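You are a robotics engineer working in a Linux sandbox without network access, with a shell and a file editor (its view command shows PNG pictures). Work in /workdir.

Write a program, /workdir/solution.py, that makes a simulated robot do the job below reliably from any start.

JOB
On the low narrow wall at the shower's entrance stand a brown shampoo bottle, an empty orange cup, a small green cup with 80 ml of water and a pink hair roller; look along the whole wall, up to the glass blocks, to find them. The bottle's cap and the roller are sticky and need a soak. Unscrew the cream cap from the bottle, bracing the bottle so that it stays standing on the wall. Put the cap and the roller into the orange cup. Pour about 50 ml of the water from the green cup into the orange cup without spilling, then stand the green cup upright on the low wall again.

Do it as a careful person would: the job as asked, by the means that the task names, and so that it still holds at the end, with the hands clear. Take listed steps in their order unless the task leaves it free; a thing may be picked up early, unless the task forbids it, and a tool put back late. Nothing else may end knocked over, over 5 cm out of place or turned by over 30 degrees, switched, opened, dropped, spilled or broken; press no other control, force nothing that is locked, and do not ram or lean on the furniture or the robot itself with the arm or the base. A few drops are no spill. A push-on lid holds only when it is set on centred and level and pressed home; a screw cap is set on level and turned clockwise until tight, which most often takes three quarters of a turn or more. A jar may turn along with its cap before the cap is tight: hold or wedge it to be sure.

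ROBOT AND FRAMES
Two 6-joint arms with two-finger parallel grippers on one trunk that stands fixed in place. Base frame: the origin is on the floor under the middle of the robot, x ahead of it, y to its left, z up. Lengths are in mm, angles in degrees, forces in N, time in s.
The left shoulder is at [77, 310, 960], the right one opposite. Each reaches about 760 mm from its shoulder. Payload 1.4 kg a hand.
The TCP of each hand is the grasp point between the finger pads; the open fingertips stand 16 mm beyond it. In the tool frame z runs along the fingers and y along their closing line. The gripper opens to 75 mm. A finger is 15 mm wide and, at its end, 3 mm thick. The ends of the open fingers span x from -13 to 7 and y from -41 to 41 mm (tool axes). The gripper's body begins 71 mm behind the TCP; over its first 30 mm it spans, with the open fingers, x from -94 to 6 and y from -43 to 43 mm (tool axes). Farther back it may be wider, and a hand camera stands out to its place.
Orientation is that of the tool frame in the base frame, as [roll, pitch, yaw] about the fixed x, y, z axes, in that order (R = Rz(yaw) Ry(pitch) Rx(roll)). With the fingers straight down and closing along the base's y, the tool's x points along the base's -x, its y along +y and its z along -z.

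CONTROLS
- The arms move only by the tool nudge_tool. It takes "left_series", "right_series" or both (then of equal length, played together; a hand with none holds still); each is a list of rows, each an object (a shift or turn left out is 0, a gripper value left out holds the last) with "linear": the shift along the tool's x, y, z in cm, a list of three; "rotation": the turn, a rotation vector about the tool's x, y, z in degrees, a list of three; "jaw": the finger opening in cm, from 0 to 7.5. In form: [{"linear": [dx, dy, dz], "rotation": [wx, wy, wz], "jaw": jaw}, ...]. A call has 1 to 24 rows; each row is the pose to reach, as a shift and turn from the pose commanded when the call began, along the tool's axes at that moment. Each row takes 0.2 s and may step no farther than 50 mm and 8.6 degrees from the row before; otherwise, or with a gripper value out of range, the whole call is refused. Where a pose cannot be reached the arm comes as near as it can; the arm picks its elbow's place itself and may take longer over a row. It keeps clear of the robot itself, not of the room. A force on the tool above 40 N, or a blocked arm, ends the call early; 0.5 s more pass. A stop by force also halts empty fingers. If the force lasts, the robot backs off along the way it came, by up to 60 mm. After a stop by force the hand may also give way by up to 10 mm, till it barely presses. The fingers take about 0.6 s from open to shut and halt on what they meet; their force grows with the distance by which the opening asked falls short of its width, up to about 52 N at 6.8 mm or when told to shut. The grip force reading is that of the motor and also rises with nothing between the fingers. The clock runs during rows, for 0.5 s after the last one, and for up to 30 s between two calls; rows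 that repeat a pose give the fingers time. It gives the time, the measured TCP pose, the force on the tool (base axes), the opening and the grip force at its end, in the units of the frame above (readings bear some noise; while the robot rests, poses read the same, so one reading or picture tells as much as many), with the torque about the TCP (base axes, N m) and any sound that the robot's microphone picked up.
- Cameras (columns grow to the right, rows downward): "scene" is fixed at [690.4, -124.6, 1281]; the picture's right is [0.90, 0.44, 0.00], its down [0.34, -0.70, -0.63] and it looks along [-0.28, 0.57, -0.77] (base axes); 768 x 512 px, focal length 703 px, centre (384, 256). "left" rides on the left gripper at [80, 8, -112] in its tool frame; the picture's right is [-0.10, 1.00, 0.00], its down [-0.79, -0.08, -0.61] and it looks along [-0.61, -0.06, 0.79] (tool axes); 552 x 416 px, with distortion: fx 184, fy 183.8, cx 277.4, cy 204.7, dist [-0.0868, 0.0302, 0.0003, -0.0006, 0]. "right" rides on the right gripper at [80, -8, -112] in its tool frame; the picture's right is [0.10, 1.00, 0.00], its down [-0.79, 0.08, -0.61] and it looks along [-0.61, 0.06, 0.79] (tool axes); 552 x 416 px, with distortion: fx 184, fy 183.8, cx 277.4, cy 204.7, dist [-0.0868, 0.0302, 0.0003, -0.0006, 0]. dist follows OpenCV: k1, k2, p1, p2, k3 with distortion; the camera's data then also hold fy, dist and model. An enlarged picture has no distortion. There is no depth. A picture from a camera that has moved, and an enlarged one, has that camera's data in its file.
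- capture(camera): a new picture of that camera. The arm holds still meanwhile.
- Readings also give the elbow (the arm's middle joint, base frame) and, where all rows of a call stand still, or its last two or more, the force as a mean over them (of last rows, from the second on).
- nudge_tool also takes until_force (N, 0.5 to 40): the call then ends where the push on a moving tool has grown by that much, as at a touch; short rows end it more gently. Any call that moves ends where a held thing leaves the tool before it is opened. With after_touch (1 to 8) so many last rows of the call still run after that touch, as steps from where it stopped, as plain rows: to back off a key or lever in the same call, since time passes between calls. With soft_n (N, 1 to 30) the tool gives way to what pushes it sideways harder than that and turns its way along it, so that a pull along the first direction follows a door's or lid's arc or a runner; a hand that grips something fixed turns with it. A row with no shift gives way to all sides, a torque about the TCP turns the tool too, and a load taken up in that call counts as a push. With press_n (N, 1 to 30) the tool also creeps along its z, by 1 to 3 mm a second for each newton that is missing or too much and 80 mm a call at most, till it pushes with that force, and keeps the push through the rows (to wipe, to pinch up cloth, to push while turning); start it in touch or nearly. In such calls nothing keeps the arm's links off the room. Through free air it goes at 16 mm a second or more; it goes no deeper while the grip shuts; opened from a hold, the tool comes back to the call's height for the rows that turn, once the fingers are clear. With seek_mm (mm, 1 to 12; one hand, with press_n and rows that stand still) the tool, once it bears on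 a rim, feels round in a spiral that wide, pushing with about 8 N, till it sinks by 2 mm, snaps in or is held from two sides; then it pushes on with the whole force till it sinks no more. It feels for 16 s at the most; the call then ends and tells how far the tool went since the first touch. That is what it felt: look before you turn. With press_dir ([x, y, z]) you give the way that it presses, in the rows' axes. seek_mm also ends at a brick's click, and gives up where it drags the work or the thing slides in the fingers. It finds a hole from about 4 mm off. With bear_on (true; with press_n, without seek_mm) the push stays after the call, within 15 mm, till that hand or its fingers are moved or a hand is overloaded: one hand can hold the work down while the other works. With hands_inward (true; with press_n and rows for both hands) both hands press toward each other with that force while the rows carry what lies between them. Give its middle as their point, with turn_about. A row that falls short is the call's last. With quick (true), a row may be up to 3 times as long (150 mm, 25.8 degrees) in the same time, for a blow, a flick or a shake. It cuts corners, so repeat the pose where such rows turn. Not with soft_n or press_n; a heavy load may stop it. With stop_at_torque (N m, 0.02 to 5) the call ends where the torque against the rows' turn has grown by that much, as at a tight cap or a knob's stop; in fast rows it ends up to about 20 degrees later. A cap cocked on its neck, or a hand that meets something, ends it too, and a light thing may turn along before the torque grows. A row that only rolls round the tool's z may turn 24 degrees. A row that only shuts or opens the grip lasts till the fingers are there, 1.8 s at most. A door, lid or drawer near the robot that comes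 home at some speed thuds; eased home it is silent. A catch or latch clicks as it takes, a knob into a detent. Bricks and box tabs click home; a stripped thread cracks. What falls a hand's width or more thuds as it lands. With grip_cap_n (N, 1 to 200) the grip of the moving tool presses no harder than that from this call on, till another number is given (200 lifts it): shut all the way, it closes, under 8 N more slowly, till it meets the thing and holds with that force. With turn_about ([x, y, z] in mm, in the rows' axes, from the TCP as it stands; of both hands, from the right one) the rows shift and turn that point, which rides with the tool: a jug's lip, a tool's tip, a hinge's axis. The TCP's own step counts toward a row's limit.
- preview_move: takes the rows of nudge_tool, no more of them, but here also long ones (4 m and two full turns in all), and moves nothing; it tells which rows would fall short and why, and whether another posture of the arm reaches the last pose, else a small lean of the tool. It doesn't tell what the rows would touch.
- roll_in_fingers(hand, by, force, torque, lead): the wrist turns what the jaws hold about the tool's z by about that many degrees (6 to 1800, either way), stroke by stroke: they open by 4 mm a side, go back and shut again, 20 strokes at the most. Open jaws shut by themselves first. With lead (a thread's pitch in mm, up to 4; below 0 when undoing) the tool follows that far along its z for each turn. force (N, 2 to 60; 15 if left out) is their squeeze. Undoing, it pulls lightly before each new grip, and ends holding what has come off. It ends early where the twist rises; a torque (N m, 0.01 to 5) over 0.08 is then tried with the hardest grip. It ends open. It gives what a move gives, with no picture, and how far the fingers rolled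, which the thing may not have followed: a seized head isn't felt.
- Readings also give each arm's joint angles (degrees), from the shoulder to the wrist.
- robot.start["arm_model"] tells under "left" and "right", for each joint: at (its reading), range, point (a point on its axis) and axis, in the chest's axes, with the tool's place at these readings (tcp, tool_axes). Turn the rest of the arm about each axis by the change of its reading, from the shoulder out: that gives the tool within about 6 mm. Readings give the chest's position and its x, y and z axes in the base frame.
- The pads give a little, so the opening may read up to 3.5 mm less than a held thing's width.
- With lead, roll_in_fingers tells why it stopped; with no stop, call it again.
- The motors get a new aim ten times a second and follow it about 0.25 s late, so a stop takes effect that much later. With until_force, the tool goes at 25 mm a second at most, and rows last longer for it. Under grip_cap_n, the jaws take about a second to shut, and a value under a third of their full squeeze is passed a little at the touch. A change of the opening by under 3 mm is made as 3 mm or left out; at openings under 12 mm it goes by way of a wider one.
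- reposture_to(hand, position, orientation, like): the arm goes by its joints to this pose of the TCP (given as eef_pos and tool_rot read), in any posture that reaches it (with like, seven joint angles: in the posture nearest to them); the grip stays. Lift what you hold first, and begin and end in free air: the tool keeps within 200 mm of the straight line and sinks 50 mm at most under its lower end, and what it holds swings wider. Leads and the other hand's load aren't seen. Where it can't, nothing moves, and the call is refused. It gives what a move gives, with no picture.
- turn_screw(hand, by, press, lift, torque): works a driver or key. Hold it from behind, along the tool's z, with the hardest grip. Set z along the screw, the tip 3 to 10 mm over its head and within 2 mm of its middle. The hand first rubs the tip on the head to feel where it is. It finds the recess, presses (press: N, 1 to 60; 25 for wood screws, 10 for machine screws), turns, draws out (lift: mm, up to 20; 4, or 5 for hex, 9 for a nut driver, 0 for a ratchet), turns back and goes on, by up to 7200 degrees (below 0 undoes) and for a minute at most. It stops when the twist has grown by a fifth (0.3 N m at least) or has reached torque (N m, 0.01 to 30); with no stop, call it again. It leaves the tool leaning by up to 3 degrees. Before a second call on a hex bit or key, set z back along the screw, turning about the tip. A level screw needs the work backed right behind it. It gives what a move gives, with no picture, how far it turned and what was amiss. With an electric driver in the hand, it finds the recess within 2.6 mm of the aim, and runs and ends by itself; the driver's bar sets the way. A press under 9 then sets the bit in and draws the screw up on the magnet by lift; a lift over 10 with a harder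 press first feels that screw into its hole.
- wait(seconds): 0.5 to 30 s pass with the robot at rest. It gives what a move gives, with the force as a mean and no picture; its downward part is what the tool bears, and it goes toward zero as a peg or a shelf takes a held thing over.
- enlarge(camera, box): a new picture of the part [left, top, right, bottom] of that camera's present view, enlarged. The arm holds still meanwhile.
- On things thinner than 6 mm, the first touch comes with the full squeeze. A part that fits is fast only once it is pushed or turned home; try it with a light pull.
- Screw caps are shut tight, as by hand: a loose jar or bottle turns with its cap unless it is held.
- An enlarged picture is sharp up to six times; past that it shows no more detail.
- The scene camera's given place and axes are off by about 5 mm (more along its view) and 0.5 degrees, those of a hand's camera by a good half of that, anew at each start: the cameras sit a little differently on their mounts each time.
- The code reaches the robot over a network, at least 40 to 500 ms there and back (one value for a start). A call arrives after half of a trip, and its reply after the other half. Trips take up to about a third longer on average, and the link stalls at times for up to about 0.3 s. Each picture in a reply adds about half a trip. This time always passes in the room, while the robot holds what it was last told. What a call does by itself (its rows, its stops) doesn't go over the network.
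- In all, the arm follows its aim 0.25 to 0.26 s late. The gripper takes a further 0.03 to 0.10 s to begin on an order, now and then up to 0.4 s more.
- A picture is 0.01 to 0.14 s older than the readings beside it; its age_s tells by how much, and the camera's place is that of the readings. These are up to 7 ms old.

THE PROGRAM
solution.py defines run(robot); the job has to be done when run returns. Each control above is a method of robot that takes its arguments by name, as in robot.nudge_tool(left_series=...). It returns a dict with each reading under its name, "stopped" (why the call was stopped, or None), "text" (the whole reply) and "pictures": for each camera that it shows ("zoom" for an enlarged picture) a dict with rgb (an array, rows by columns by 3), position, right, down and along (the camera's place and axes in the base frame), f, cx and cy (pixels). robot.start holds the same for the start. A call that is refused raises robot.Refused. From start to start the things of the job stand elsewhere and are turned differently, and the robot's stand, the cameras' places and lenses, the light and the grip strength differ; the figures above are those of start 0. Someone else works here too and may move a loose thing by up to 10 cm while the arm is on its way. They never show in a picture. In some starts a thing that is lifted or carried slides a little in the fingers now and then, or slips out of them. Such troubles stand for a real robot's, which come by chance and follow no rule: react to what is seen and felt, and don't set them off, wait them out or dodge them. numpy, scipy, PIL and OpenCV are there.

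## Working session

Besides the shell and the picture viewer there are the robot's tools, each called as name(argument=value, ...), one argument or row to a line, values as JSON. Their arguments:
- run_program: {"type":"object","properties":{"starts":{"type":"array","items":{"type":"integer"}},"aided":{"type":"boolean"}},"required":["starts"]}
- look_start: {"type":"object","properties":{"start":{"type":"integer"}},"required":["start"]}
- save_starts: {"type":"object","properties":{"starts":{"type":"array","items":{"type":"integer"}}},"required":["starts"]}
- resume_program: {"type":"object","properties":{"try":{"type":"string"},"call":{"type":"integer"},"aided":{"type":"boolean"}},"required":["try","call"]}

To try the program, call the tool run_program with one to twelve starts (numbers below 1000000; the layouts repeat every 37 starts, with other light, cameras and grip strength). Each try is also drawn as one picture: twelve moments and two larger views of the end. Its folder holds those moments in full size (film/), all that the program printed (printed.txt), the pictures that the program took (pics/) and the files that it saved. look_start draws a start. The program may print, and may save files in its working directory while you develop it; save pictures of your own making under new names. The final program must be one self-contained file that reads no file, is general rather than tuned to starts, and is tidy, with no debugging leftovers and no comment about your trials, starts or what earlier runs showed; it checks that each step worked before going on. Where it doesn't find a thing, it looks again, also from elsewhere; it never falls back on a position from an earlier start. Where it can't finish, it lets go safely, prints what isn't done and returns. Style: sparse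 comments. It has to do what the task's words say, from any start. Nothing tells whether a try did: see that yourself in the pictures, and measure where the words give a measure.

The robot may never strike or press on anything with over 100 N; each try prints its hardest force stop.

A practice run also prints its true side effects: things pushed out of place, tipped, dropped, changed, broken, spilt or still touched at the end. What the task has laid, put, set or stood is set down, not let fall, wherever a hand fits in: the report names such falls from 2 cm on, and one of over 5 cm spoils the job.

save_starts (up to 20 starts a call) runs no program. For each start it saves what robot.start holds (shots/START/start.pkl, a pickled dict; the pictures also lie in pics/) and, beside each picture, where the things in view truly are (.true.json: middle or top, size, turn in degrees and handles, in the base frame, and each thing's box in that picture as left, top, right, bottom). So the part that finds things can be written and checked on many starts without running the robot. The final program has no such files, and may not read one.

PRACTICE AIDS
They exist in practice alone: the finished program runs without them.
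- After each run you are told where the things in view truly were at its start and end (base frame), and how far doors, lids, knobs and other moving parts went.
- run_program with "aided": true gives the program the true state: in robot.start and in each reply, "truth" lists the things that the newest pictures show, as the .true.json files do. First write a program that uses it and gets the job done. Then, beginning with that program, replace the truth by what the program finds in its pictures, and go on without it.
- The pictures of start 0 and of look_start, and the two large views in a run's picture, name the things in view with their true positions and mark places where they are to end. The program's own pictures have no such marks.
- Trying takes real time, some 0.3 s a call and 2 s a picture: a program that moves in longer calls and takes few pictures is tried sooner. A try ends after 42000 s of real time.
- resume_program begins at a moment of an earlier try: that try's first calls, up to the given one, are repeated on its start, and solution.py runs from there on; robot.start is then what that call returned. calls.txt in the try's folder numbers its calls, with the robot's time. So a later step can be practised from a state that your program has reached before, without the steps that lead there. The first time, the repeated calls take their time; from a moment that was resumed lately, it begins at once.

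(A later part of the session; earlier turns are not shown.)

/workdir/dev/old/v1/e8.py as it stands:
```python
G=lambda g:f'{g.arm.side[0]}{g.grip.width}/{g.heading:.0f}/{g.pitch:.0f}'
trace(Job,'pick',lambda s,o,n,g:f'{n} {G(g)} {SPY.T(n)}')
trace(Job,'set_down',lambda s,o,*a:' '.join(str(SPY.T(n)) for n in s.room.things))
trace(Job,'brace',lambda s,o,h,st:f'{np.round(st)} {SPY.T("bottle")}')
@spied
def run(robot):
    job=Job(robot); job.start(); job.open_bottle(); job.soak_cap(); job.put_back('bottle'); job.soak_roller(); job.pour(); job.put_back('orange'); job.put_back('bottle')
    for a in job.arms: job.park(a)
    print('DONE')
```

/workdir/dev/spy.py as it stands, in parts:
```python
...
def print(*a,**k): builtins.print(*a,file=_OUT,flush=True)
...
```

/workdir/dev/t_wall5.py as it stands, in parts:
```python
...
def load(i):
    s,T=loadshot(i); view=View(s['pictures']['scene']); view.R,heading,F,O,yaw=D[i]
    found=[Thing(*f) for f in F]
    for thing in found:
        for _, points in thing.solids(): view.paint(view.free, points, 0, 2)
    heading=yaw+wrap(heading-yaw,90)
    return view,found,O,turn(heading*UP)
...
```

View /workdir/runs/053_start70/film.png

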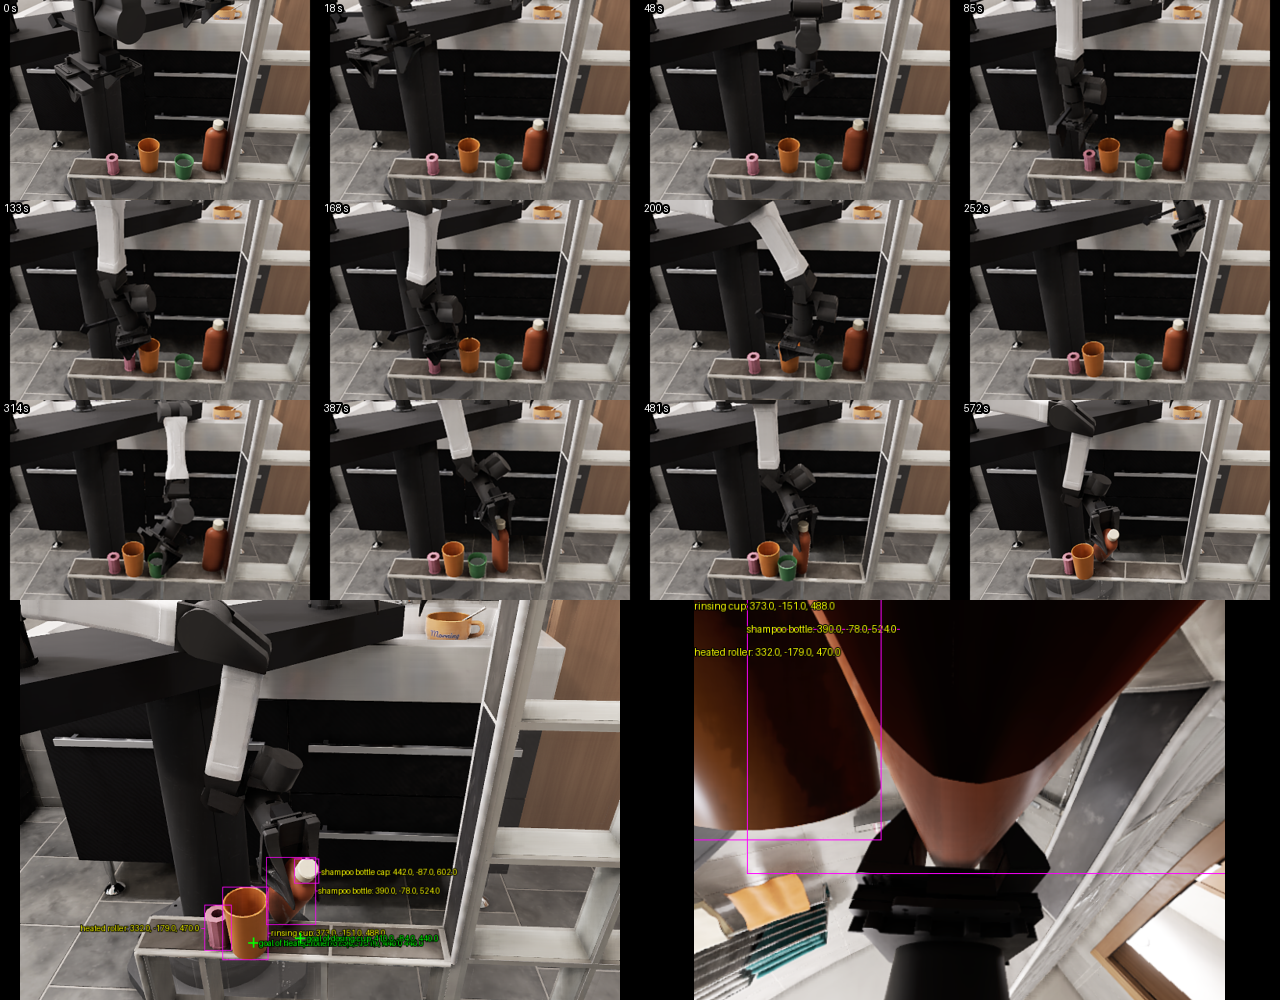

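```bash
cd /workdir/dev; cat plan.py
```

```text
HEADINGS = np.arange(0.0, 360, 10)
CAP_FOOT = 164.6
CAP_GRIP = 182.0
HOVER = 6.0
STEEPEN = 0.4
GAP = 11.0
PRESS = 4.5
OVERSHOOT = 6.0

# Least marks to ask of a plan, and what settling for them counts in shifts.
MARGINS = (7, 0), (3.5, 2), (0.5, 6)

# Ways to hold the bottle, the firmest first: pitch, height, and how far the grasp point stays short of its axis.
STANCES = ((10, 95, 14), (10, 110, 20), (15, 95, 20), (20, 80, 20), (15, 110, 22), (20, 95, 24), (15, 122, 27),
           (20, 110, 27), (20, 120, 28), (22, 126, 30), (25, 130, 31), (28, 134, 32))

# Height of the grasp point, open and shut width of the fingers, their force, the mass, and the pitches that suit.
Grip = collections.namedtuple("Grip", "height opening width force mass pitches")
PITCHES = (90, 80, 100, 70, 110, 60, 120, 50, 130, 40, 30)
GRIPS = {"orange": Grip(80, 75, 66, 12, 0.05, PITCHES), "green": Grip(32, 75, 57, 32, 0.1, PITCHES),
         "bottle": Grip(180, 52, 31, 45, 0.28, PITCHES[:-1]),
         "roller": Grip(57, 58, 37, 20, 0.02, (90, 82, 98, 74, 106)), "cap": Grip(21, 50, 31, 20, 0.0, PITCHES[:5])}
BY_FLAT_SIDES, BY_NARROW_SIDES = Grip(132, 60, 41, 25, 0.28, PITCHES), Grip(136, 75, 68, 25, 0.28, PITCHES)

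Grasp = collections.namedtuple("Grasp", "arm grip heading pitch")
Shift = collections.namedtuple("Shift", "mark grasp goal yaw lift turn_at")


def grips(thing, cap_tight):
    """Ways to take a thing: the grip, its headings, and what counts against it."""
    ways = [(GRIPS[thing.name], HEADINGS, 0)]
    if thing.name == "green":
        ways += [(GRIPS["green"]._replace(height=height), HEADINGS, drawback) for height, drawback in ((39, 3), (46, 9))]
    if thing.name == "bottle":
        lengthwise = bearing(thing.R[:, 0]) + np.array([0, 180])
        ways = ways[:cap_tight] + [(BY_FLAT_SIDES, lengthwise, 2), (BY_NARROW_SIDES, lengthwise + 90, 8)]
    return ways


def among(room, *things):
    return supposing(room, things={**room.things, **{thing.name: thing for thing in things}})


def without(room, name):
    return supposing(room, things={key: thing for key, thing in room.things.items() if key != name})


def alone(arm):
    return supposing(arm.room, arms=[arm])


def holding(thing, arm, grip, heading, pitch):
    return supposing(arm, held=thing.into(thing.p + grip.height * UP, aim(heading, pitch)), opening=grip.width)


def backed(p, R, back, steepen=0.0):
    """A pose on the way in, that far back along the fingers, which there point down by more (degrees per mm)."""
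    R = R @ turn([0, steepen * back, 0])
    return p - back * R[..., 2], R


def rate(arm, stages, opening, **spare):
    """Marks for sets of tool poses (p, R), all of which the hand has to take; below 0 they won't do."""
    angles = [arm.solve(np.broadcast_to(p, R.shape[:-1]), R) for p, R in stages]
    marks = np.min([arm.ease(q) for q in angles], 0) - 3
    ease, gap = marks.copy(), np.full(marks.shape, 18.0)
    for q in angles:
        good = marks > 0
        if good.any():
            gap[good] = np.minimum(gap[good], arm.clearance(q[good], opening, **spare) - 3)
            marks[good] = np.minimum(gap[good], 2 * ease[good])
    return np.where(marks > 0, marks + 0.1 * np.minimum(ease, 20), -1)


def rate_grasps(thing, arm, grip, headings, pitch):
    p, R = thing.p + grip.height * UP, aim(headings, pitch)
    with among(arm.room, thing), supposing(arm, held=None), alone(arm):
        return rate(arm, [backed(p, R, back) for back in (0, 25, 55)] + [(p + 25 * UP, R)], grip.opening,
                    **{thing.name: 14}, wall=8 * (thing.name == "cap"))


def shift_poses(start, shift, yaw, turn_at):
    """Tool poses that shift a thing and turn it about the upright on the given part of the way."""
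    t = np.linspace(0, 1, int(max(np.linalg.norm(shift) / 12, abs(yaw) / 5)) + 3)
    turned = ramp(t, *turn_at) * yaw
    return start[0] + t[:, None] * shift, Rotation.from_rotvec(turned[:, None] * UP, degrees=True).as_matrix() @ start[1]


def in_between(room, thing, goal):
    ends = sorted([room.along(thing), room.along(goal)])
    return [other for other in room.things.values() if other.name != thing.name and ends[0] < room.along(other) < ends[1]]


def plan_shift(room, goal, yaws, least):
    """The best way to take a thing to its goal, as low over the wall as may be, turning it by one of the yaws."""
    thing, choices = room.things[goal.name], []
    lift = max([HOVER] + [SIZES[other.name][3] + 15 for other in in_between(room, thing, goal)])
    for arm, (grip, headings, drawback) in itertools.product(room.arms, grips(thing, room.cap_tight)):
        headings, pitches = grid(headings, grip.pitches).T
        first = rate_grasps(thing, arm, grip, headings, pitches)
        headings, pitches, first = (values[first > least] for values in (headings, pitches, first))
        for yaw in yaws if len(first) else ():
            marks = np.minimum(first, rate_grasps(thing.moved(goal.p, yaw), arm, grip, headings + yaw, pitches))
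            choices += [Shift(mark - abs(pitch - 90) / 20 - abs(yaw) / 40 - drawback, Grasp(arm, grip, heading, pitch),
                              goal, yaw, lift, None) for mark, heading, pitch in zip(marks, headings, pitches) if mark > least]
    drops = np.arange(0, lift - HOVER, 15)[:, None] * UP
    for choice in sorted(choices, key=lambda choice: -choice.mark)[:25]:
        arm, grip, heading, pitch = choice.grasp
        start = thing.p + (grip.height + lift) * UP, aim(heading, pitch)
        for turn_at in (0, 1), (0.5, 1), (0, 0.5), (0.3, 0.7):
            p, R = shift_poses(start, goal.p - thing.p, choice.yaw, turn_at)
            path = arm.solve(np.vstack([p, p[0] - drops, p[-1] - drops]), np.vstack([R, R[[0, -1]].repeat(len(drops), 0)]))
            with without(room, thing.name), holding(thing, *choice.grasp), alone(arm):
                gaps = arm.clearance(path, wall=10)
            if arm.ease(path).min() > 2 and gaps.min() > min(3, gaps[0] - 0.5):
                return choice._replace(turn_at=turn_at)
    return None


def make_room(room, site, gaps, before=None, between=GAP):
    """New places that leave gaps on both sides of the site, with so many things toward the wall's free end."""
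    others = sorted((thing for thing in room.things.values() if thing.name != site.name), key=room.along)
    if before is None:
        before = sum(room.along(thing) < room.along(room.things[site.name]) for thing in others)
    goals = []
    for side, row, gap in zip((-1, 1), (others[:before][::-1], others[before:]), gaps):
        edge = np.max(side * room.local(surface(site))[:, 0]) + gap
        for thing in row:
            extent = side * (room.local(surface(thing))[:, 0] - room.along(thing))
            u = edge + extent.max()
            if side * room.along(thing) > u - 4:
                break
            if u > (225 if side < 0 else 205):
                return None
            goals.insert(0, thing.moved(room.spot(side * u, -8)))
            edge = u + extent.max() + between
    return goals


def astray(thing, home):
    return np.linalg.norm(thing.p - home.p) > 41 or abs(wrap(bearing(thing.R[:, 0]) - bearing(home.R[:, 0]))) > 23


def effort(room, homes, goals):
    """What it takes to bring things to the goals, and home again. Lifting one over another counts most."""
    total = 0
    for k, goal in enumerate(goals):
        thing = room.things[goal.name]
        with among(room, *goals[:k]):
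            total += 1 + np.linalg.norm(goal.p - thing.p) / 200 + 7 * bool(in_between(room, thing, goal))
        total += astray(goal, homes.get(goal.name, goal))
    return total


def cheapest_first(choices):
    """The (least mark, goals, ...) of choices (effort, goals, ...); small margins count as more effort."""
    distinct = {(np.array([goal.p for goal in choice[1]]).tobytes(), *choice[2:]): choice for choice in choices}
    ranked = [(choice[0] + extra, least, *choice[1:]) for choice in distinct.values() for least, extra in MARGINS]
    return [choice[1:] for choice in sorted(ranked, key=lambda choice: choice[0])]


def plan_shifts(room, goals, yaws, least):
    """Shifts to all the goals, one after the other; yaws are those of the last. None if one can't be done."""
    shifts = []
    for goal in goals:
        free = {"green": (0, -40, 40, -80, 80), "roller": (0, -40, 40)}.get(goal.name, (0,))
        with among(room, *goals[:len(shifts)]):
            shifts.append(plan_shift(room, goal, (yaws if goal is goals[-1] else None) or free, least))
        if shifts[-1] is None:
            return None
    return shifts


def plan_stroke(turner, bottle, least):
    """Sweep, pitch and first heading of a wide counter-clockwise turn that the hand can give the cap."""
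    p, choices = bottle.p + CAP_GRIP * UP, []
    for pitch in 90, 100, 110, 80:
        marks = rate(turner, [backed(p, aim(HEADINGS, pitch), back) for back in (0, 30)], 42, bottle=14)
        runs = np.minimum.accumulate([np.roll(marks, -n) for n in range(13)])
        runs[:3] = 0
        worth = np.where(runs > least, np.arange(13)[:, None] + np.minimum(runs, 8), 0) - abs(pitch - 90) / 8
        steps, first = np.unravel_index(worth.argmax(), worth.shape)
        choices.append((worth.max(), 10 * steps, pitch, HEADINGS[first]))
    return max(choices)[1:]


def brace_pose(bottle, heading, pitch, height, short):
    p = bottle.p + np.multiply.outer(height, UP) - aim(heading, 0)[..., 2] * np.asarray(short)[..., None]
    return p, aim(heading, pitch)


def plan_brace(holder, turner, bottle, headings, least):
    """A stance for holding the bottle by its flat sides while the other hand turns the cap, or None."""
    choices = np.array([(heading, *stance) for stance in STANCES for heading in headings])
    p, R = brace_pose(bottle, *choices.T)
    with without(holder.room, "bottle"), alone(holder):
        marks = rate(holder, [backed(p, R, back, STEEPEN) for back in (0, 25, 55)], 62)
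    q = holder.solve(p, R)
    marks[holder.ease(q + holder.give(PRESS, q)) < 1.5] = -1
    order = np.argsort(np.arange(len(marks)) // len(headings) / 2 - np.minimum(marks, 10))
    for k in order[marks[order] > least][:4]:
        placed = bottle.moved(bottle.p, wrap(choices[k, 0] - bearing(bottle.R[:, 0]), 180))
        with supposing(holder, q=holder.solve(p[k], R[k]), opening=40), among(holder.room, placed):
            if plan_stroke(turner, placed, 3 + least / 2)[0] >= 35 + 5 * least:
                return tuple(choices[k])
    return None


def plan_opening(room, homes, enough):
    """The shifts, as few and short as may be, that let both hands at the bottle; then the holder and its stance."""
    bottle, choices = room.things["bottle"], []
    for holder, turner in room.arms, room.arms[::-1]:
        heading = bearing(bottle.p - holder.chain.base)
        heading += wrap(bearing(bottle.R[:, 0]) - heading, 180)
        for offsets in [0], [-3, 3], [-6, 6]:
            stance = plan_brace(holder, turner, bottle, heading + np.array(offsets), enough)
            if stance:
                return [], holder, stance
        for u in range(-200, 200, 12):
            offset = (room.spot(u, 10) - holder.chain.base)[:2]
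            site = bottle.moved(room.spot(u, 10), wrap(bearing(offset) - bearing(bottle.R[:, 0]), 180))
            for gap, before, between in itertools.product((GAP, 35, 60, 95), range(4), (GAP, 25, 60)):
                goals = make_room(room, site, (gap, GAP), before, between) if 400 < np.linalg.norm(offset) < 690 else None
                if goals is not None:
                    choices.append((effort(room, homes, goals + [site]), goals + [site], u, holder, turner))

    @functools.cache
    def suits(u, holder, turner, least):
        with supposing(room, things={}):
            return stance_at(bottle.moved(room.spot(u, 10)), holder, turner, least)

    def stance_at(site, holder, turner, least):
        return plan_brace(holder, turner, site, bearing(site.p - holder.chain.base) + np.arange(-25, 26, 5), max(least, 2))

    for least, goals, u, holder, turner in cheapest_first(choices):
        with among(room, *goals):
            stance = suits(u, holder, turner, least) and stance_at(goals[-1], holder, turner, least)
        shifts = stance and plan_shifts(room, goals, [wrap(stance[0] - bearing(bottle.R[:, 0]), 180)], least)
        if shifts:
            return shifts, holder, stance
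    raise Trouble("there is no place where both hands get at the bottle")


def plan_return(room, homes, name):
    """Shifts that bring a thing back, as near to its old place and bearing as the hand gets with ease."""
    thing, (u, v, _), choices = room.things[name], room.local(homes[name].p), []
    yaw = wrap(bearing(homes[name].R[:, 0]) - bearing(thing.R[:, 0]))
    before = sum(room.along(other) < u for other in room.things.values() if other is not thing)
    for short, off in itertools.product((0, -15, 15, -26, 26, 35), (0, -10, 10, -19, 19) if name == "bottle" else [0]):
        site = thing.moved(room.spot(u - short, np.clip(v, -6, 6)), yaw + off)
        for goals in make_room(room, site, (GAP, GAP)), make_room(room, site, (GAP, GAP), before):
            if goals is not None and not astray(site, homes[name]):
                goals.append(site)
                choices.append((effort(room, homes, goals) + abs(short) / 30 + abs(off) / 15, goals, yaw + off))
    for least, goals, yaw in cheapest_first(choices):
        shifts = plan_shifts(room, goals, [yaw], least)
        if shifts:
            return shifts
    return []


def plan_access(room, homes, name, plan):
    """Shifts that take a thing's neighbours far enough off for the plan to be made, and that plan."""
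    options = (make_room(room, room.things[name], gaps) for gaps in itertools.product((0, 30, 50, 75), (0, 45, 65, 90)))
    for least, goals in cheapest_first([(effort(room, homes, goals), goals) for goals in options if goals is not None]):
        with among(room, *goals):
            found = plan(least)
        shifts = plan_shifts(room, goals, None, least) if found else None
        if shifts is not None:
            return shifts, found
    raise Trouble(f"no hand gets from the {name} to the orange cup")


def plan_dip(arm, floor, leans):
    """Marks and tool poses that bring the held thing as near to that floor in the orange cup as the fingers fit."""
    cup, opening, heights = arm.room.things["orange"], arm.opening + 6, np.arange(150, 50, -2.0)
    held, plans = surface(arm.held), []
    points = np.vstack([hand_points(round(opening)), held])
    for lean in leans:
        pitch = np.degrees(np.arctan2(-arm.held.R[2, 2], -arm.held.R[0, 2])) + lean
        R, choices = aim(0, pitch), []
        lowest = heights + (held @ R[2]).min()
        for aside in 0, -3, -6:
            gaps = cup.distance(cup.p + heights[:, None, None] * UP + [aside, 0, 0] + points @ R.T).min(1)
            k = max(np.argmin(np.r_[(gaps > 2.5) & (lowest > floor), False]) - 1, 0)
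            choices.append((lowest[k] - aside / 4, aside, heights[k], max(112 - lowest[k], 40)))
        fall, aside, height, rise = min(choices)
        p, R = cup.p + height * UP + aside * aim(HEADINGS, 0)[..., 2], aim(HEADINGS, pitch)
        with without(arm.room, cup.name), alone(arm):
            marks = rate(arm, [(p + k * rise * UP, R) for k in (0, 0.5, 1)], opening)
        worth = np.minimum(marks, 10) - (fall - floor) / 4 - abs(lean) / 1.5
        plans += [(worth[k], p[k], R[k], rise) for k in np.flatnonzero(marks > 0)]
    return plans


def water(level, tilt=0.0):
    """Millilitres in the green cup under a level that, with the cup tilted, meets its lowest side at that height."""
    z = np.arange(3.5, 60, 0.25)
    radius = 21.6 + 0.085 * z
    reach = 21.6 + 0.085 * level - (level - z) / np.tan(np.radians(tilt + 1e-6))
    angle = 2 * np.arccos(np.clip(reach / radius, -1, 1))
    return np.sum(radius ** 2 * (angle - np.sin(angle))) / 8000


def tilt_to_keep(volume):
    return next((tilt for tilt in np.arange(0, 76, 0.25) if water(60, tilt) <= volume), 76.0)


def pour_tilts(first, last):
    """Row by row, a brisk tip past the last tilt and back; a slow stream would run down the cup's outside."""
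    peak = last + OVERSHOOT
    down = np.r_[np.arange(first + 6, peak - 15, 7), peak + np.arange(-12, 1, 2)]
    down = np.minimum(down, first + 7 * np.arange(1, len(down) + 1))
    return np.r_[down, np.arange(down[-1] - 6, first, -7), first]


def pour_poses(held, cup, R, toward, tilts):
    """Tool poses that tip the held cup from upright (R) with its lip just over the other cup's rim."""
    lip = held.p + 60 * held.R[:, 2] + 29.9 * toward @ R
    inset = np.interp(tilts, (0, 27, 45, 70), (-8, 17, 24, 28))
    slope = np.radians(tilts + 5)
    rise = np.maximum((inset * np.cos(slope) + 5) / np.sin(slope), np.interp(tilts, (0, 60), (20, 4)))
    turns = Rotation.from_rotvec(tilts[:, None] * np.cross(UP, toward), degrees=True).as_matrix() @ R
    return cup.p + (95 + np.minimum(rise, 68))[:, None] * UP + (inset - 34)[:, None] * toward - turns @ lip, turns


def nearest_grasp(marks, heading, least):
    marks = np.where(marks > least, np.minimum(marks, 12) - np.abs(wrap(HEADINGS - heading)) / 40, -99)
    return marks.max(), HEADINGS[marks.argmax()]


def plan_pour(room, tilt, least):
    """The grasp on the green cup, the heading for pouring, and 0 to tip the cup ahead or 180 to tip it back."""
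    green, cup, choices = room.things["green"], room.things["orange"], []
    tilts = np.linspace(0, tilt + OVERSHOOT + 2, 7)
    for arm, (grip, _, drawback), pitch in itertools.product(room.arms, grips(green, False), PITCHES):
        first = rate_grasps(green, arm, grip, HEADINGS, pitch)
        for way in (0, 180) if first.max() > least else ():
            with without(room, "green"), holding(green, arm, grip, 0, pitch), alone(arm):
                poses = [pour_poses(arm.held, cup, aim(heading, pitch), aim(heading + way, 0)[:, 2], tilts)
                         for heading in HEADINGS]
                marks = rate(arm, zip(*(np.swapaxes(part, 0, 1) for part in zip(*poses))), None, orange=10)
            for k in np.flatnonzero(marks > least):
                mark, heading = nearest_grasp(first, HEADINGS[k], least)
                choices.append((mark + min(marks[k], 12) - drawback, Grasp(arm, grip, heading, pitch), HEADINGS[k], way))
    return max(choices, key=lambda choice: choice[0])[1:] if choices else None


def plan_drop(room, name, floor, least):
    """A grasp on a thing with which it can be lowered into the orange cup, or None."""
    thing, grip, choices = room.things[name], GRIPS[name], []
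    for arm, pitch in itertools.product(room.arms, grip.pitches):
        first = rate_grasps(thing, arm, grip, HEADINGS, pitch)
        if first.max() > least:
            with without(room, name), holding(thing, arm, grip, 0, pitch):
                dips = plan_dip(arm, floor, [0])
            for dip, _, R, _ in dips:
                mark, heading = nearest_grasp(first, bearing(R[:, 1]) - 90, least)
                choices.append((mark + dip, Grasp(arm, grip, heading, pitch)))
    return max(choices, key=lambda choice: choice[0])[1] if choices else None


def plan_stand(arm, near, R, opening):
    """Marks, feet and tool axes for standing the held thing on a free part of the wall, if may be near that place."""
    u, yaws = grid(np.arange(-220, 201, 10), np.arange(-180, 180, 15)).T
    feet = arm.room.spot(u, -3)
    R = Rotation.from_rotvec(yaws[:, None] * UP, degrees=True).as_matrix() @ arm.upright_at(near, R)[1]
    p = feet - R @ arm.held.p
    with alone(arm):
        marks = rate(arm, [(p + height * UP, R) for height in (HOVER, 25)], None, wall=10)
        with supposing(arm, held=None):
            marks = np.minimum(marks, rate(arm, [backed(p, R, back) for back in (0, 25, 55)], opening))
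    worth = np.minimum(marks, 10) - np.linalg.norm(feet - near, axis=1) / 15 - np.abs(yaws) / 40
    return worth[marks > 0], feet[marks > 0], R[marks > 0]
```

```bash
cd /workdir/dev; cat spy.py e8.py t_ck.py; cat kin.py | head -140
```

```text
import pickle, time, traceback, sys
np.set_printoptions(precision=1, suppress=True, linewidth=200)
NM={'green':'dosing cup','roller':'heated roller','orange':'rinsing cup','bottle':'shampoo bottle','cap':'shampoo bottle cap'}
class Spy:
    def __init__(s,robot):
        s.r=robot; s.start=robot.start; s.Refused=robot.Refused; s.log=[]; s.truth={}; s.note(robot.start); s.t=0
    def note(s,o):
        for t in o.get('truth',[]) or []: s.truth[t['name']]=t
        if 't' in o: s.t=o['t']
    def __getattr__(s,name):
        def call(**kw):
            o=getattr(s.r,name)(**kw); s.note(o)
            e=dict(o)
            if e.get('pictures'): e['pictures']={k:{**p,'rgb':cv2.imencode('.png',p['rgb'])[1]} for k,p in e['pictures'].items()}
            s.log.append((name,kw,e))
            if o.get('stopped') or 'short' in o.get('text','') or 'sound' in o.get('text','') or 'heard' in o.get('text',''): print('  !!',len(s.log),name,o.get('stopped'),[l for l in o['text'].split('\n') if 'short' in l or 'sound' in l or 'heard' in l])
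            return o
        return call
    def T(s,k):
        t=s.truth.get(NM[k]); return t and f"{k}{[int(x) for x in t['centre']]} y{t['yaw']:.0f} t{t['tilt']}"+''.join(f' {a}={b}' for a,b in t.items() if a not in('name','centre','size','yaw','tilt','foot_top_z'))
    def save(s): pickle.dump((s.start,s.log),open('log.pkl','wb')); pickle.dump(VIEWS,open('views.pkl','wb'))
def trace(cls,name,show):
    f=getattr(cls,name)
    def g(self,*a,**k):
        t=time.process_time(); o=f(self,*a,**k); print(f'[{len(SPY.log)} {SPY.t:.0f}s cpu{time.process_time()-t:.1f}] {getattr(self,"side","")[:1]} {name}',show(self,o,*a,**k)); return o
    setattr(cls,name,g)
def _look(self,o):
    return (f'held {self.held_match.share:.2f}/{self.held_match.hits} {self.held.p} {self.held.R[:,2]*57.3} ' if self.held else '')+' '.join(f'{k[0]}{m.share:.2f}/{m.hits}' for k,m in o[1].items())+f' vague {self.vagueness():.1f}'
def overlay(self,view):
    VIEWS.append((len(SPY.log),view.p,view.R,np.packbits(view.free>0.5),[(t.name,t.p,t.R,len(t.parts)) for t in list(self.room.things.values())+([self.held.out_of(*self.place())] if self.held else [])]))
VIEWS=[]
_l=Arm.look
def look(self):
    a=self.place(); b={k:t.p for k,t in self.room.things.items()}; o=_l(self)
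    overlay(self,o[0]); print(f'[{len(SPY.log)} {SPY.t:.0f}s] {self.side[0]} look',_look(self,o),'jump',difference(self.place(),a),'things',' '.join(f'{np.linalg.norm(t.p-b[k]):.1f}' for k,t in self.room.things.items())); return o
Arm.look=look
import builtins
_OUT=open('trace.txt','w')
def print(*a,**k): builtins.print(*a,file=_OUT,flush=True)
trace(Arm,'calibrate',lambda s,o:(s.mount,round(s.mount_match,2)))
trace(Arm,'travel',lambda s,o,goal,*a,**k:f'q {goal[o].round()} err {np.round(s.q-goal[o],2).tolist()}')
trace(Arm,'line',lambda s,o,p,R,**k:f'{p} miss {difference(s.place(),(p,R))}')
_s=Arm.send
def send(self,goals):
    _s(self,goals); m=self.place()[0]-self.place(goals[-1])[0]
    if np.linalg.norm(m)>11 and sys._getframe(1).f_code.co_name=='follow': print(f'[{len(SPY.log)}] MISS',m)
Arm.send=send
trace(Arm,'back_off',lambda s,o:s.place()[0])
trace(Arm,'anchor',lambda s,o:f'adrift {s.adrift}')
trace(Arm,'jaw',lambda s,o,*a:f'{a} {o}')
trace(Job,'survey',lambda s,o,names:f'unseen {set(names)-o[0] or ""} moved {o[1] or ""}')
def spied(body):
    def run(robot):
        global SPY
        SPY=Spy(robot)
        try: body(SPY)
        except Exception: print(traceback.format_exc()); builtins.print(traceback.format_exc()[-500:])
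        finally: SPY.save()
    return run
import io,os
class _P(pickle.Pickler):
    def persistent_id(s,o):
        if isinstance(o,Spy): return 'robot'
        if isinstance(o,type) and o.__module__==__name__: return o.__name__
class _U(pickle.Unpickler):
    def persistent_load(s,i): return SPY if i=='robot' else globals()[i]
def checkpoint(job):
    with supposing(job.room.eye,maps={},rgb=None,hsv=None,raw=None,near=None): _P(open(f'ck{BASE+len(SPY.log)}.pkl','wb')).dump(job)
BASE=0
def restore(run,call):
    global BASE
    BASE=call; SPY.log+=[]; return _U(open(f'/workdir/runs/{run}/ck{call}.pkl','rb')).load()
def _ck(name):
    f=getattr(Job,name)
    def g(self,*a,**k):
        o=f(self,*a,**k); checkpoint(self); print(f'CK {BASE+len(SPY.log)} after {name}'); return o
    setattr(Job,name,g)
for _n in 'start','pick','set_down','put_in','open_bottle','brace': _ck(_n)
G=lambda g:f'{g.arm.side[0]}{g.grip.width}h{g.grip.height}/{g.heading:.0f}/{g.pitch:.0f}'
trace(Job,'pick',lambda s,o,n,g:f'{n} {G(g)} {SPY.T(n)}')
trace(Job,'set_down',lambda s,o,*a:' '.join(str(SPY.T(n)) for n in s.room.things))
trace(Job,'brace',lambda s,o,h,st:f'{np.round(st)} {SPY.T("bottle")}')
trace(Job,'comes_away',lambda s,o,t,h:f'{o} {t.opening} {SPY.T("bottle")} {SPY.T("cap")}')
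trace(Job,'in_cup',lambda s,o,n:f'{n} {o} {SPY.T(n)}')
trace(Job,'measure',lambda s,o:builtins.print(f'ml {o:.1f}') or f'{o:.1f}')
trace(Job,'recover',lambda s,o:' '.join(str(SPY.T(n)) for n in s.room.things))
_p=print
def print(*a,**k):
    _p(*a)
    if sys.exception() and not isinstance(sys.exception(),Trouble): _p(traceback.format_exc())
    if a and (sys.exception() or str(a[0]).startswith(('Done','Not done'))): builtins.print(len(SPY.log),*[str(x)[:110] for x in a])
run=spied(run)
import sys,os
os.chdir('/tmp/replay'); __name__='solution'
exec(open('/workdir/solution.py').read()); print=builtins.print
class R0: start={}; Refused=Exception
SPY=Spy(R0)
def hand_solids(opening):
    """Convex pieces of the hand in its tool frame."""
    block = lambda x, y, z: grid(x, y, z)
    solids = [block((-94, 6.5), (-43, 43), (-86, -62)), block((-94, -72), (-12, 12), (-107, -86)),
              lathe((-192, 29), (-86, 29)) + [-44.5, 0, 0]]
    for side in (1, -1):
        for profile in ([(6.5, 16, 3), (-6.5, 16, 3), (6.5, -10, 7), (-29, -10, 7)],
                        [(6.5, -10, 7), (-29, -10, 7), (6.5, -50, 22), (-68, -50, 22)],
                        [(6.5, -50, 22), (-58, -40, 18), (-94, -52, 22), (-94, -70, 22), (6.5, -70, 22)]):
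            solids.append(np.array([(x, side * (opening / 2 + k * thick), z)
                                    for x, z, thick in profile for k in (0, 1)]))
    return solids


def finger_outlines(opening):
    """The fingers as the hand's camera sees them; a level is (z, far x, inner y, outer y)."""
    levels = (16, -6.5, 0.03, 1.82), (-12, -31, 0.48, 6.95), (-40, -58, 1.5, 18.7)
    return [("dark", np.array([(x, side * (opening / 2 + y), z) for z, far, *ys in pair for x in (6.5, far) for y in ys]))
            for side in (1, -1) for pair in itertools.pairwise(levels)]


@functools.lru_cache
def hand_points(opening):
    """Points strewn over the hand's surface, with its camera."""
    points = []
    for solid in hand_solids(opening) + [grid((68, 100), (-19, 19), (-134, -101)), grid((-15, 70), (-12, 12), (-124, -114))]:
        hull = ConvexHull(solid)
        for corners in solid[hull.simplices]:
            n = int(np.linalg.norm(corners - np.roll(corners, 1, 0), axis=1).max() / 8) + 1
            points += [np.array([i, j, n - i - j]) @ corners / n for i in range(n + 1) for j in range(n + 1 - i)]
    points = np.array(points)
    cell = np.where(points[:, 2:] > -30, 5, 13)
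    order = np.argsort(-np.linalg.norm(points - [-25, 0, -60], axis=1))
    return points[order][np.unique(np.c_[np.floor(points / cell), cell][order], axis=0, return_index=True)[1]]


class Chain:
    """Closed-form kinematics. The angles are heading, shoulder, elbow, wrist pitch, wrist swing and roll."""

    def __init__(self, model, chest):
        at, point = model["at"], np.array(model["point"]) + chest
        axes = np.array(model["tool_axes"])
        self.base = np.r_[point[0, :2], point[1, 2]]
        self.lead = np.linalg.norm(point[1] - self.base)
        self.upper = np.linalg.norm(point[3] - point[1])
        fore = point[4] - point[3]
        self.fore = np.linalg.norm(fore)
        self.crook = at[1] + at[3] - np.degrees(np.arccos(fore[2] / self.fore))
        swing_axis = np.array(model["axis"][5])
        wrist = point[5] + swing_axis * ((point[4] - point[5]) @ swing_axis)
        self.wrist = np.linalg.norm(wrist - point[4])
        self.tool = axes @ (np.array(model["tcp"]) + chest - wrist) * [1, 0, 1]
        span = np.array(model["range"])
        self.low = np.r_[-110, span[1, 0], self.crook + 12, span[4, 0], span[5, 0] - 90, span[6, 0]]
        self.high = np.r_[110, span[1, 1], span[3, 1], span[4, 1], span[5, 1] - 90, span[6, 1]]

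    @staticmethod
    def plane(heading):
        ahead = np.stack([np.cos(heading), np.sin(heading), 0 * heading], -1)
        return ahead, np.cross(UP, ahead), lambda a: ahead * np.sin(a)[..., None] + UP * np.cos(a)[..., None]

    def forward(self, q):
        """Tool position and axes, and the joints' places and axes."""
        heading, shoulder, elbow, pitch, swing, roll = np.moveaxis(np.radians(q), -1, 0)
        ahead, left, along = self.plane(heading)
        S = self.base + self.lead * ahead
        E = S + self.upper * along(shoulder)
        K = E + self.fore * along(shoulder + elbow - np.radians(self.crook))
        d, n = along(shoulder + elbow + pitch), along(shoulder + elbow + pitch + np.pi / 2)
        W = K + self.wrist * d
        z = d * np.cos(swing)[..., None] + left * np.sin(swing)[..., None]
        x = n * np.cos(roll)[..., None] + np.cross(z, n) * np.sin(roll)[..., None]
        R = np.stack([x, np.cross(z, x), z], -1)
        places = np.stack([self.base + 0 * S, S, E, K, W, W], -2)
        return W + R @ self.tool, R, places, np.stack([UP + 0 * S, left, left, left, -n, z], -2)

    def inverse(self, p, R):
        W = p - R @ self.tool - self.base
        heading = np.arctan2(W[..., 1], W[..., 0])
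        ahead, left, along = self.plane(heading)
        x, z = R[..., 0], R[..., 2]
        dot = lambda a, b: (a * b).sum(-1)
        swing = np.arcsin(np.clip(dot(z, left), -1, 1))
        tilt = np.pi + np.arctan2(-dot(z, ahead), -z[..., 2])
        n = along(tilt + np.pi / 2)
        roll = np.arctan2(dot(x, np.cross(z, n)), dot(x, n))
        K = W - self.wrist * along(tilt) - self.lead * ahead
        cosine = (dot(K, K) - self.upper ** 2 - self.fore ** 2) / (2 * self.upper * self.fore)
        bend = np.arccos(np.clip(cosine, -1, 1))
        shoulder = np.arctan2(dot(K, ahead), K[..., 2]) - np.arctan2(
            self.fore * np.sin(bend), self.upper + self.fore * np.cos(bend))
        elbow = bend + np.radians(self.crook)
        return np.degrees(np.stack([heading, shoulder, elbow, tilt - shoulder - elbow, swing, roll], -1))

    def leeway(self, q):
        """By how many degrees the angles keep inside their ranges."""
        return np.minimum(q - self.low, self.high - q).min(-1)

    def torques(self, q, load):
        """What gravity asks of each joint (N m) with that load (kg) in the fingers."""
        p, R, places, axes = self.forward(q)
        E, K, W = (places[..., i, :] for i in (2, 3, 4))
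        masses = ((p, load, 6), (p + R @ [-40, 0, -115], 1.0, 6), (W, 0.4, 4), (K, 0.5, 3), ((E + K) / 2, 0.5, 3),
                  (E, 1.2, 2))
        levers = np.cross(axes, UP)
        return sum(9.81e-3 * mass * ((X[..., None, :] - places) * levers).sum(-1) * (np.arange(6) < joints)
                   for X, mass, joints in masses)

    def links(self, q):
        """Centres and radii of balls that fill the arm's links, as wide as the robot's own guard takes them."""
        _, _, places, axes = self.forward(q)
        S, E, K, W = (places[..., i, :] for i in (1, 2, 3, 4))
        left, back = axes[..., 1, :], -axes[..., 4, :]
        knee = E - 55 * np.cross(left, unit(K - E))
        housings = (E, 20, 40), (knee + 0.15 * (K - knee), 45, 43), (knee + 0.29 * (K - knee), 18, 34), (K, 9, 43)
        balls = [(centre + side * half * left, radius) for centre, half, radius in housings for side in (1, -1)]
        balls += [(S + k * (E - S), 39) for k in np.linspace(0.25, 0.85, 6)] + [(knee, 36)]
        balls += [(knee + k * (K - knee), 37) for k in np.linspace(0.43, 0.85, 4)]
        balls += [((K + W) / 2 - 45 * back, 33), (W - 30 * back, 37), (W - 59 * back, 39)]
        return np.stack([b[0] for b in balls], -2), np.array([b[1] for b in balls], float)


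def aim(heading, pitch, roll=0.0):
    """Tool axes with the fingers pointing toward heading, pitch degrees below level, the camera underneath."""
    angles = np.stack(np.broadcast_arrays(heading, 90.0 + np.asarray(pitch), roll), -1)
    return Rotation.from_euler("ZYZ", angles.reshape(-1, 3), degrees=True).as_matrix().reshape(
        angles.shape[:-1] + (3, 3))


def surface(thing):
    """Points over the outside of a thing."""
    rings = [points.reshape(-1, 32, 3)[:, ::2] for _, points in thing.solids()]
    return np.vstack([np.linspace(a, b, int(np.linalg.norm(b[0] - a[0]) / 12) + 2).reshape(-1, 3)
                      for ring in rings for a, b in itertools.pairwise(ring)])
```

```bash
mkdir -p /tmp/replay; cd /workdir/dev; cat > /tmp/l.py <<'E'
import pickle,sys,numpy as np
np.set_printoptions(precision=1,suppress=True,linewidth=220)
s,log=pickle.load(open('/workdir/runs/%s/log.pkl'%sys.argv[1],'rb'))
side=sys.argv[2]
for i in range(int(sys.argv[3]),int(sys.argv[4])+1):
    n,kw,o=log[i-1]
    if n!='nudge_tool': print(i,n); continue
    rows=kw.get(side+'_series',[{}])
    print(i,len(rows),np.array(rows[-1].get('linear',[0]))*10,np.array(rows[-1].get('rotation',[0])),'pos',o[side+'_eef_pos'],o[side+'_tool_rot'],'J',o[side+'_joint angles'],'F',o[side+'_contact_force'],o[side+'_opening'], [ (t['centre'],t['tilt']) for t in o.get('truth',[]) if t['name']=='shampoo bottle'])
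print(s['arm_model'][side]['range'])
E
python3 /tmp/l.py 053_start70 right 228 266
```

```text
228 2 [3.9 0.3 0.1] [-0.5  0.4 -0.4] pos [541.0, 94.8, 594.3] [177.1, 64.8, -136.8] J [37.4, 93.2, 0.0, 66.5, -44.2, 81.8, -2.5] F [-1.2, -0.3, -2.6] 60.0 [([546.0, 77.0, 521.0], 0)]
229 2 [ 5.4 -2.7 -0. ] [0.7 0.5 0.3] pos [542.5, 94.8, 594.9] [177.2, 64.7, -136.9] J [37.3, 93.2, 0.0, 66.1, -43.8, 82.0, -2.5] F [-3.1, -1.5, 0.8] 60.0 [([546.0, 77.0, 521.0], 0)]
230 3 [0] [0] pos [543.0, 94.4, 595.0] [177.3, 64.7, -137.0] J [37.3, 93.2, 0.0, 66.1, -43.8, 82.0, -2.5] F [-0.5, 0.5, -0.6] 39.0 [([546.0, 77.0, 521.0], 0)]
231 5 [-16.8  -0.2  -2.8] [-0.  -0.9 -0.2] pos [541.4, 92.4, 596.0] [177.3, 64.3, -136.9] J [37.3, 92.4, 0.0, 67.3, -43.7, 82.1, -2.5] F [3.6, 3.3, -6.1] 39.0 [([544.0, 75.0, 521.0], 0)]
232 2 [-5.7  3.5  0.5] [-0.  -0.4  0.2] pos [538.7, 92.6, 596.2] [176.8, 63.6, -137.6] J [37.4, 91.8, 0.0, 68.1, -43.2, 82.3, -2.2] F [3.0, 1.8, -5.9] 39.0 [([541.0, 73.0, 521.0], 1)]
233 2 [-4.4 -2.6  1.6] [-0.3 -1.  -0.5] pos [539.7, 91.2, 596.6] [177.4, 63.7, -136.9] J [37.3, 91.7, 0.0, 68.1, -43.3, 82.2, -2.6] F [-0.3, -0.1, -1.9] 39.0 [([542.0, 73.0, 522.0], 1)]
234 2 [5.3 3.9 1.3] [-0.3 -0.1  0.4] pos [539.1, 93.1, 597.0] [176.7, 63.8, -137.5] J [37.4, 91.8, 0.0, 67.9, -43.4, 82.2, -2.2] F [-4.7, -2.9, 1.1] 39.0 [([542.0, 74.0, 522.0], 1)]
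235 2 [-3.5 -4.9  1. ] [ 0.5 -0.8 -0.5] pos [544.5, 93.9, 601.3] [177.2, 64.5, -137.2] J [37.2, 91.8, 0.0, 67.2, -43.2, 82.2, -2.4] F [-4.8, -3.2, 2.7] 39.0 [([547.0, 77.0, 527.0], 0)]
236 enlarge
237 18 [  2.1   0.4 -35. ] [17.3 -1.6 11.3] pos [524.8, 70.3, 610.1] [171.1, 66.0, -162.5] J [41.5, 86.9, 0.0, 80.7, -53.2, 103.0, 9.8] F [3.6, 3.0, -6.1] 37.4 [([524.0, 51.0, 521.0], 1)]
238 18 [ 28.8 -19.5 -39.6] [18.1  1.5 10.1] pos [495.6, 38.6, 607.7] [164.2, 64.0, 170.5] J [45.8, 83.5, 0.0, 88.8, -51.9, 123.8, 25.7] F [3.2, 0.6, -4.0] 37.4 [([495.0, 24.0, 522.0], 2)]
239 18 [ 16.5 -30.1 -26. ] [18.   0.1  9.1] pos [469.8, 10.4, 603.4] [162.7, 61.5, 149.0] J [49.3, 80.8, 0.0, 89.0, -33.5, 141.0, 48.4] F [1.9, 0.0, -2.9] 37.4 [([471.0, -1.0, 522.0], 3)]
240 enlarge
241 6 [ 1.1 -6.8  1.9] [-0.   2.  -1.9] pos [467.1, 5.9, 602.2] [166.2, 60.4, 152.9] J [48.9, 79.9, 0.0, 90.2, -32.4, 139.6, 47.6] F [0.1, 1.7, -3.6] 37.4 [([464.0, -5.0, 521.0], 1)]
242 2 [ 6.3 -5.7  5.4] [ 0.3  0.3 -0.6] pos [468.3, 5.7, 601.6] [167.2, 60.2, 154.4] J [48.6, 80.0, 0.0, 89.9, -32.4, 139.0, 46.7] F [-2.9, -1.3, 3.3] 37.4 [([465.0, -5.0, 522.0], 1)]
243 2 [ 3.8 -6.7  2.6] [ 0.9 -0.1  0.1] pos [468.6, 5.3, 601.1] [167.2, 60.3, 154.1] J [48.6, 80.2, 0.0, 89.8, -32.3, 139.2, 46.9] F [-2.9, -1.2, 4.6] 37.4 [([466.0, -5.0, 522.0], 1)]
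244 2 [ 5.7 -8.5  1.4] [ 0.6  0.4 -0.9] pos [471.7, 3.7, 601.1] [166.3, 60.7, 152.9] J [48.3, 80.5, 0.0, 89.5, -33.0, 139.5, 46.8] F [-1.5, -0.6, 5.9] 37.2 [([468.0, -6.0, 522.0], 3)]
245 2 [ 8.2 -3.1 -3.1] [-0.1  1.1 -0.9] pos [471.3, 4.2, 600.7] [166.1, 60.7, 152.7] J [48.4, 80.6, 0.0, 89.5, -33.0, 139.5, 47.0] F [-1.3, 0.5, 6.3] 37.2 [([468.0, -6.0, 522.0], 3)]
246 enlarge
247 4 [ 2.9 -6.3  2.6] [ 0.3  0.2 -0.8] pos [472.0, 2.5, 600.7] [165.4, 61.1, 152.1] J [48.3, 80.8, 0.0, 89.8, -34.3, 139.7, 46.5] F [-0.9, 0.5, 6.7] 37.2 [([468.0, -7.0, 523.0], 3)]
248 2 [ 5.9 -3.6 -0.6] [ 0.4  0.9 -0.9] pos [472.6, 2.0, 600.3] [165.0, 61.0, 151.9] J [48.1, 80.8, 0.0, 90.0, -34.8, 139.4, 46.3] F [-1.6, 1.9, 7.5] 37.2 [([469.0, -7.0, 523.0], 4)]
249 2 [ 4.7 -1.5 -1.1] [ 0.5  0.7 -1. ] pos [472.7, 2.6, 599.9] [165.3, 60.9, 152.0] J [48.2, 80.8, 0.0, 89.7, -34.2, 139.4, 46.6] F [-0.9, -0.1, 6.7] 37.2 [([469.0, -7.0, 523.0], 4)]
250 2 [ 7.7 -6.5 -2.5] [ 0.5  0.9 -2. ] pos [472.2, 3.0, 599.4] [165.3, 60.8, 152.1] J [48.2, 80.9, 0.0, 89.6, -34.0, 139.4, 46.7] F [2.8, 1.3, 6.0] 37.2 [([469.0, -7.0, 523.0], 4)]
251 2 [ 5.8 -3.4 -2.4] [ 0.3  0.7 -1.4] pos [468.5, 4.8, 598.8] [166.1, 60.9, 152.9] J [48.8, 80.9, 0.0, 89.7, -33.6, 139.8, 46.9] F [1.5, 2.2, 6.1] 37.2 [([467.0, -6.0, 522.0], 2)]
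252 7 [ 3.5 -1.   4.4] [ 0.1  0.5 -0.3] pos [469.2, 5.6, 598.4] [167.0, 60.8, 154.0] J [48.7, 81.0, 0.0, 89.2, -33.1, 139.6, 46.5] F [-1.9, 0.1, 10.1] 37.2 [([468.0, -6.0, 522.0], 2)]
253 2 [ 5.9 -4.9  3.1] [ 0.2  0.4 -0.1] pos [469.6, 5.5, 597.8] [167.2, 61.0, 154.2] J [48.7, 81.2, 0.0, 89.0, -33.3, 139.6, 46.2] F [-3.3, 0.9, 14.2] 37.2 [([468.0, -6.0, 522.0], 3)]
254 2 [ 7.3 -8.2  2.4] [ 0.6  0.9 -0.1] pos [471.6, 3.4, 597.4] [165.7, 61.4, 152.5] J [48.5, 81.6, 0.0, 89.1, -34.5, 140.0, 46.3] F [-2.1, 1.5, 13.8] 37.2 [([470.0, -7.0, 523.0], 4)]
255 2 [ 6.5 -5.2  0.4] [ 0.5  1.3 -0.8] pos [472.6, 1.7, 596.7] [165.3, 61.1, 151.7] J [48.2, 81.6, 0.0, 89.1, -34.4, 139.8, 46.6] F [-1.9, 1.5, 14.7] 37.1 [([471.0, -8.0, 523.0], 5)]
256 2 [ 7.4 -2.6 -2.2] [ 0.   1.  -1.7] pos [472.2, 2.0, 596.0] [165.3, 61.1, 151.9] J [48.2, 81.7, 0.0, 89.2, -34.6, 139.7, 46.5] F [-0.7, 2.1, 13.3] 37.1 [([471.0, -8.0, 523.0], 5)]
257 8 [6.3 0.5 1.7] [ 0.   0.7 -0.8] pos [455.1, -14.0, 567.8] [175.8, 58.0, 161.9] J [48.0, 84.1, 0.0, 88.6, -30.5, 138.0, 46.5] F [0.3, 1.7, 9.2] 42.1 [([455.0, -21.0, 523.0], 8)]
258 9 [-6.3 -0.6 -1.8] [-0.  -0.7  0.8] pos [454.3, -15.9, 568.6] [174.1, 58.4, 160.3] J [47.9, 84.0, 0.0, 89.9, -32.4, 138.1, 46.6] F [1.8, 2.2, 4.5] 41.9 [([454.0, -22.0, 523.0], 8)]
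259 wait
260 enlarge
261 4 [ 14.4 -11.4   2.7] [-0.5 -1.7  0.7] pos [452.2, -19.9, 567.9] [168.9, 60.0, 155.3] J [48.1, 84.7, 0.0, 92.3, -38.7, 139.0, 46.7] F [-0.3, 0.0, 11.9] 41.8 [([454.0, -25.0, 523.0], 10)]
262 enlarge
263 preview_move
264 9 [-55.4  23.7  -7.3] [-1.2 -0.2  0.8] pos [447.6, -30.1, 569.7] [-178.5, 55.5, 168.0] J [46.8, 81.6, 0.0, 92.8, -29.9, 135.9, 44.2] F [0.9, 0.8, -1.9] 41.4 [([441.0, -38.0, 522.0], 4)]
265 10 [ 55.1 -24.6   6.6] [ 1.2  0.2 -0.8] pos [443.7, -21.6, 564.4] [173.8, 59.7, 160.8] J [48.7, 84.6, 0.0, 93.0, -37.8, 139.0, 45.5] F [-4.3, -1.1, 16.3] 38.3 [([440.0, -34.0, 521.0], 1)]
266 wait
[[-148.0, 173.0], [-88.0, 118.0], [0.0, 0.0], [2.0, 175.0], [-88.0, 88.0], [2.0, 178.0], [-118.0, 118.0]]
```

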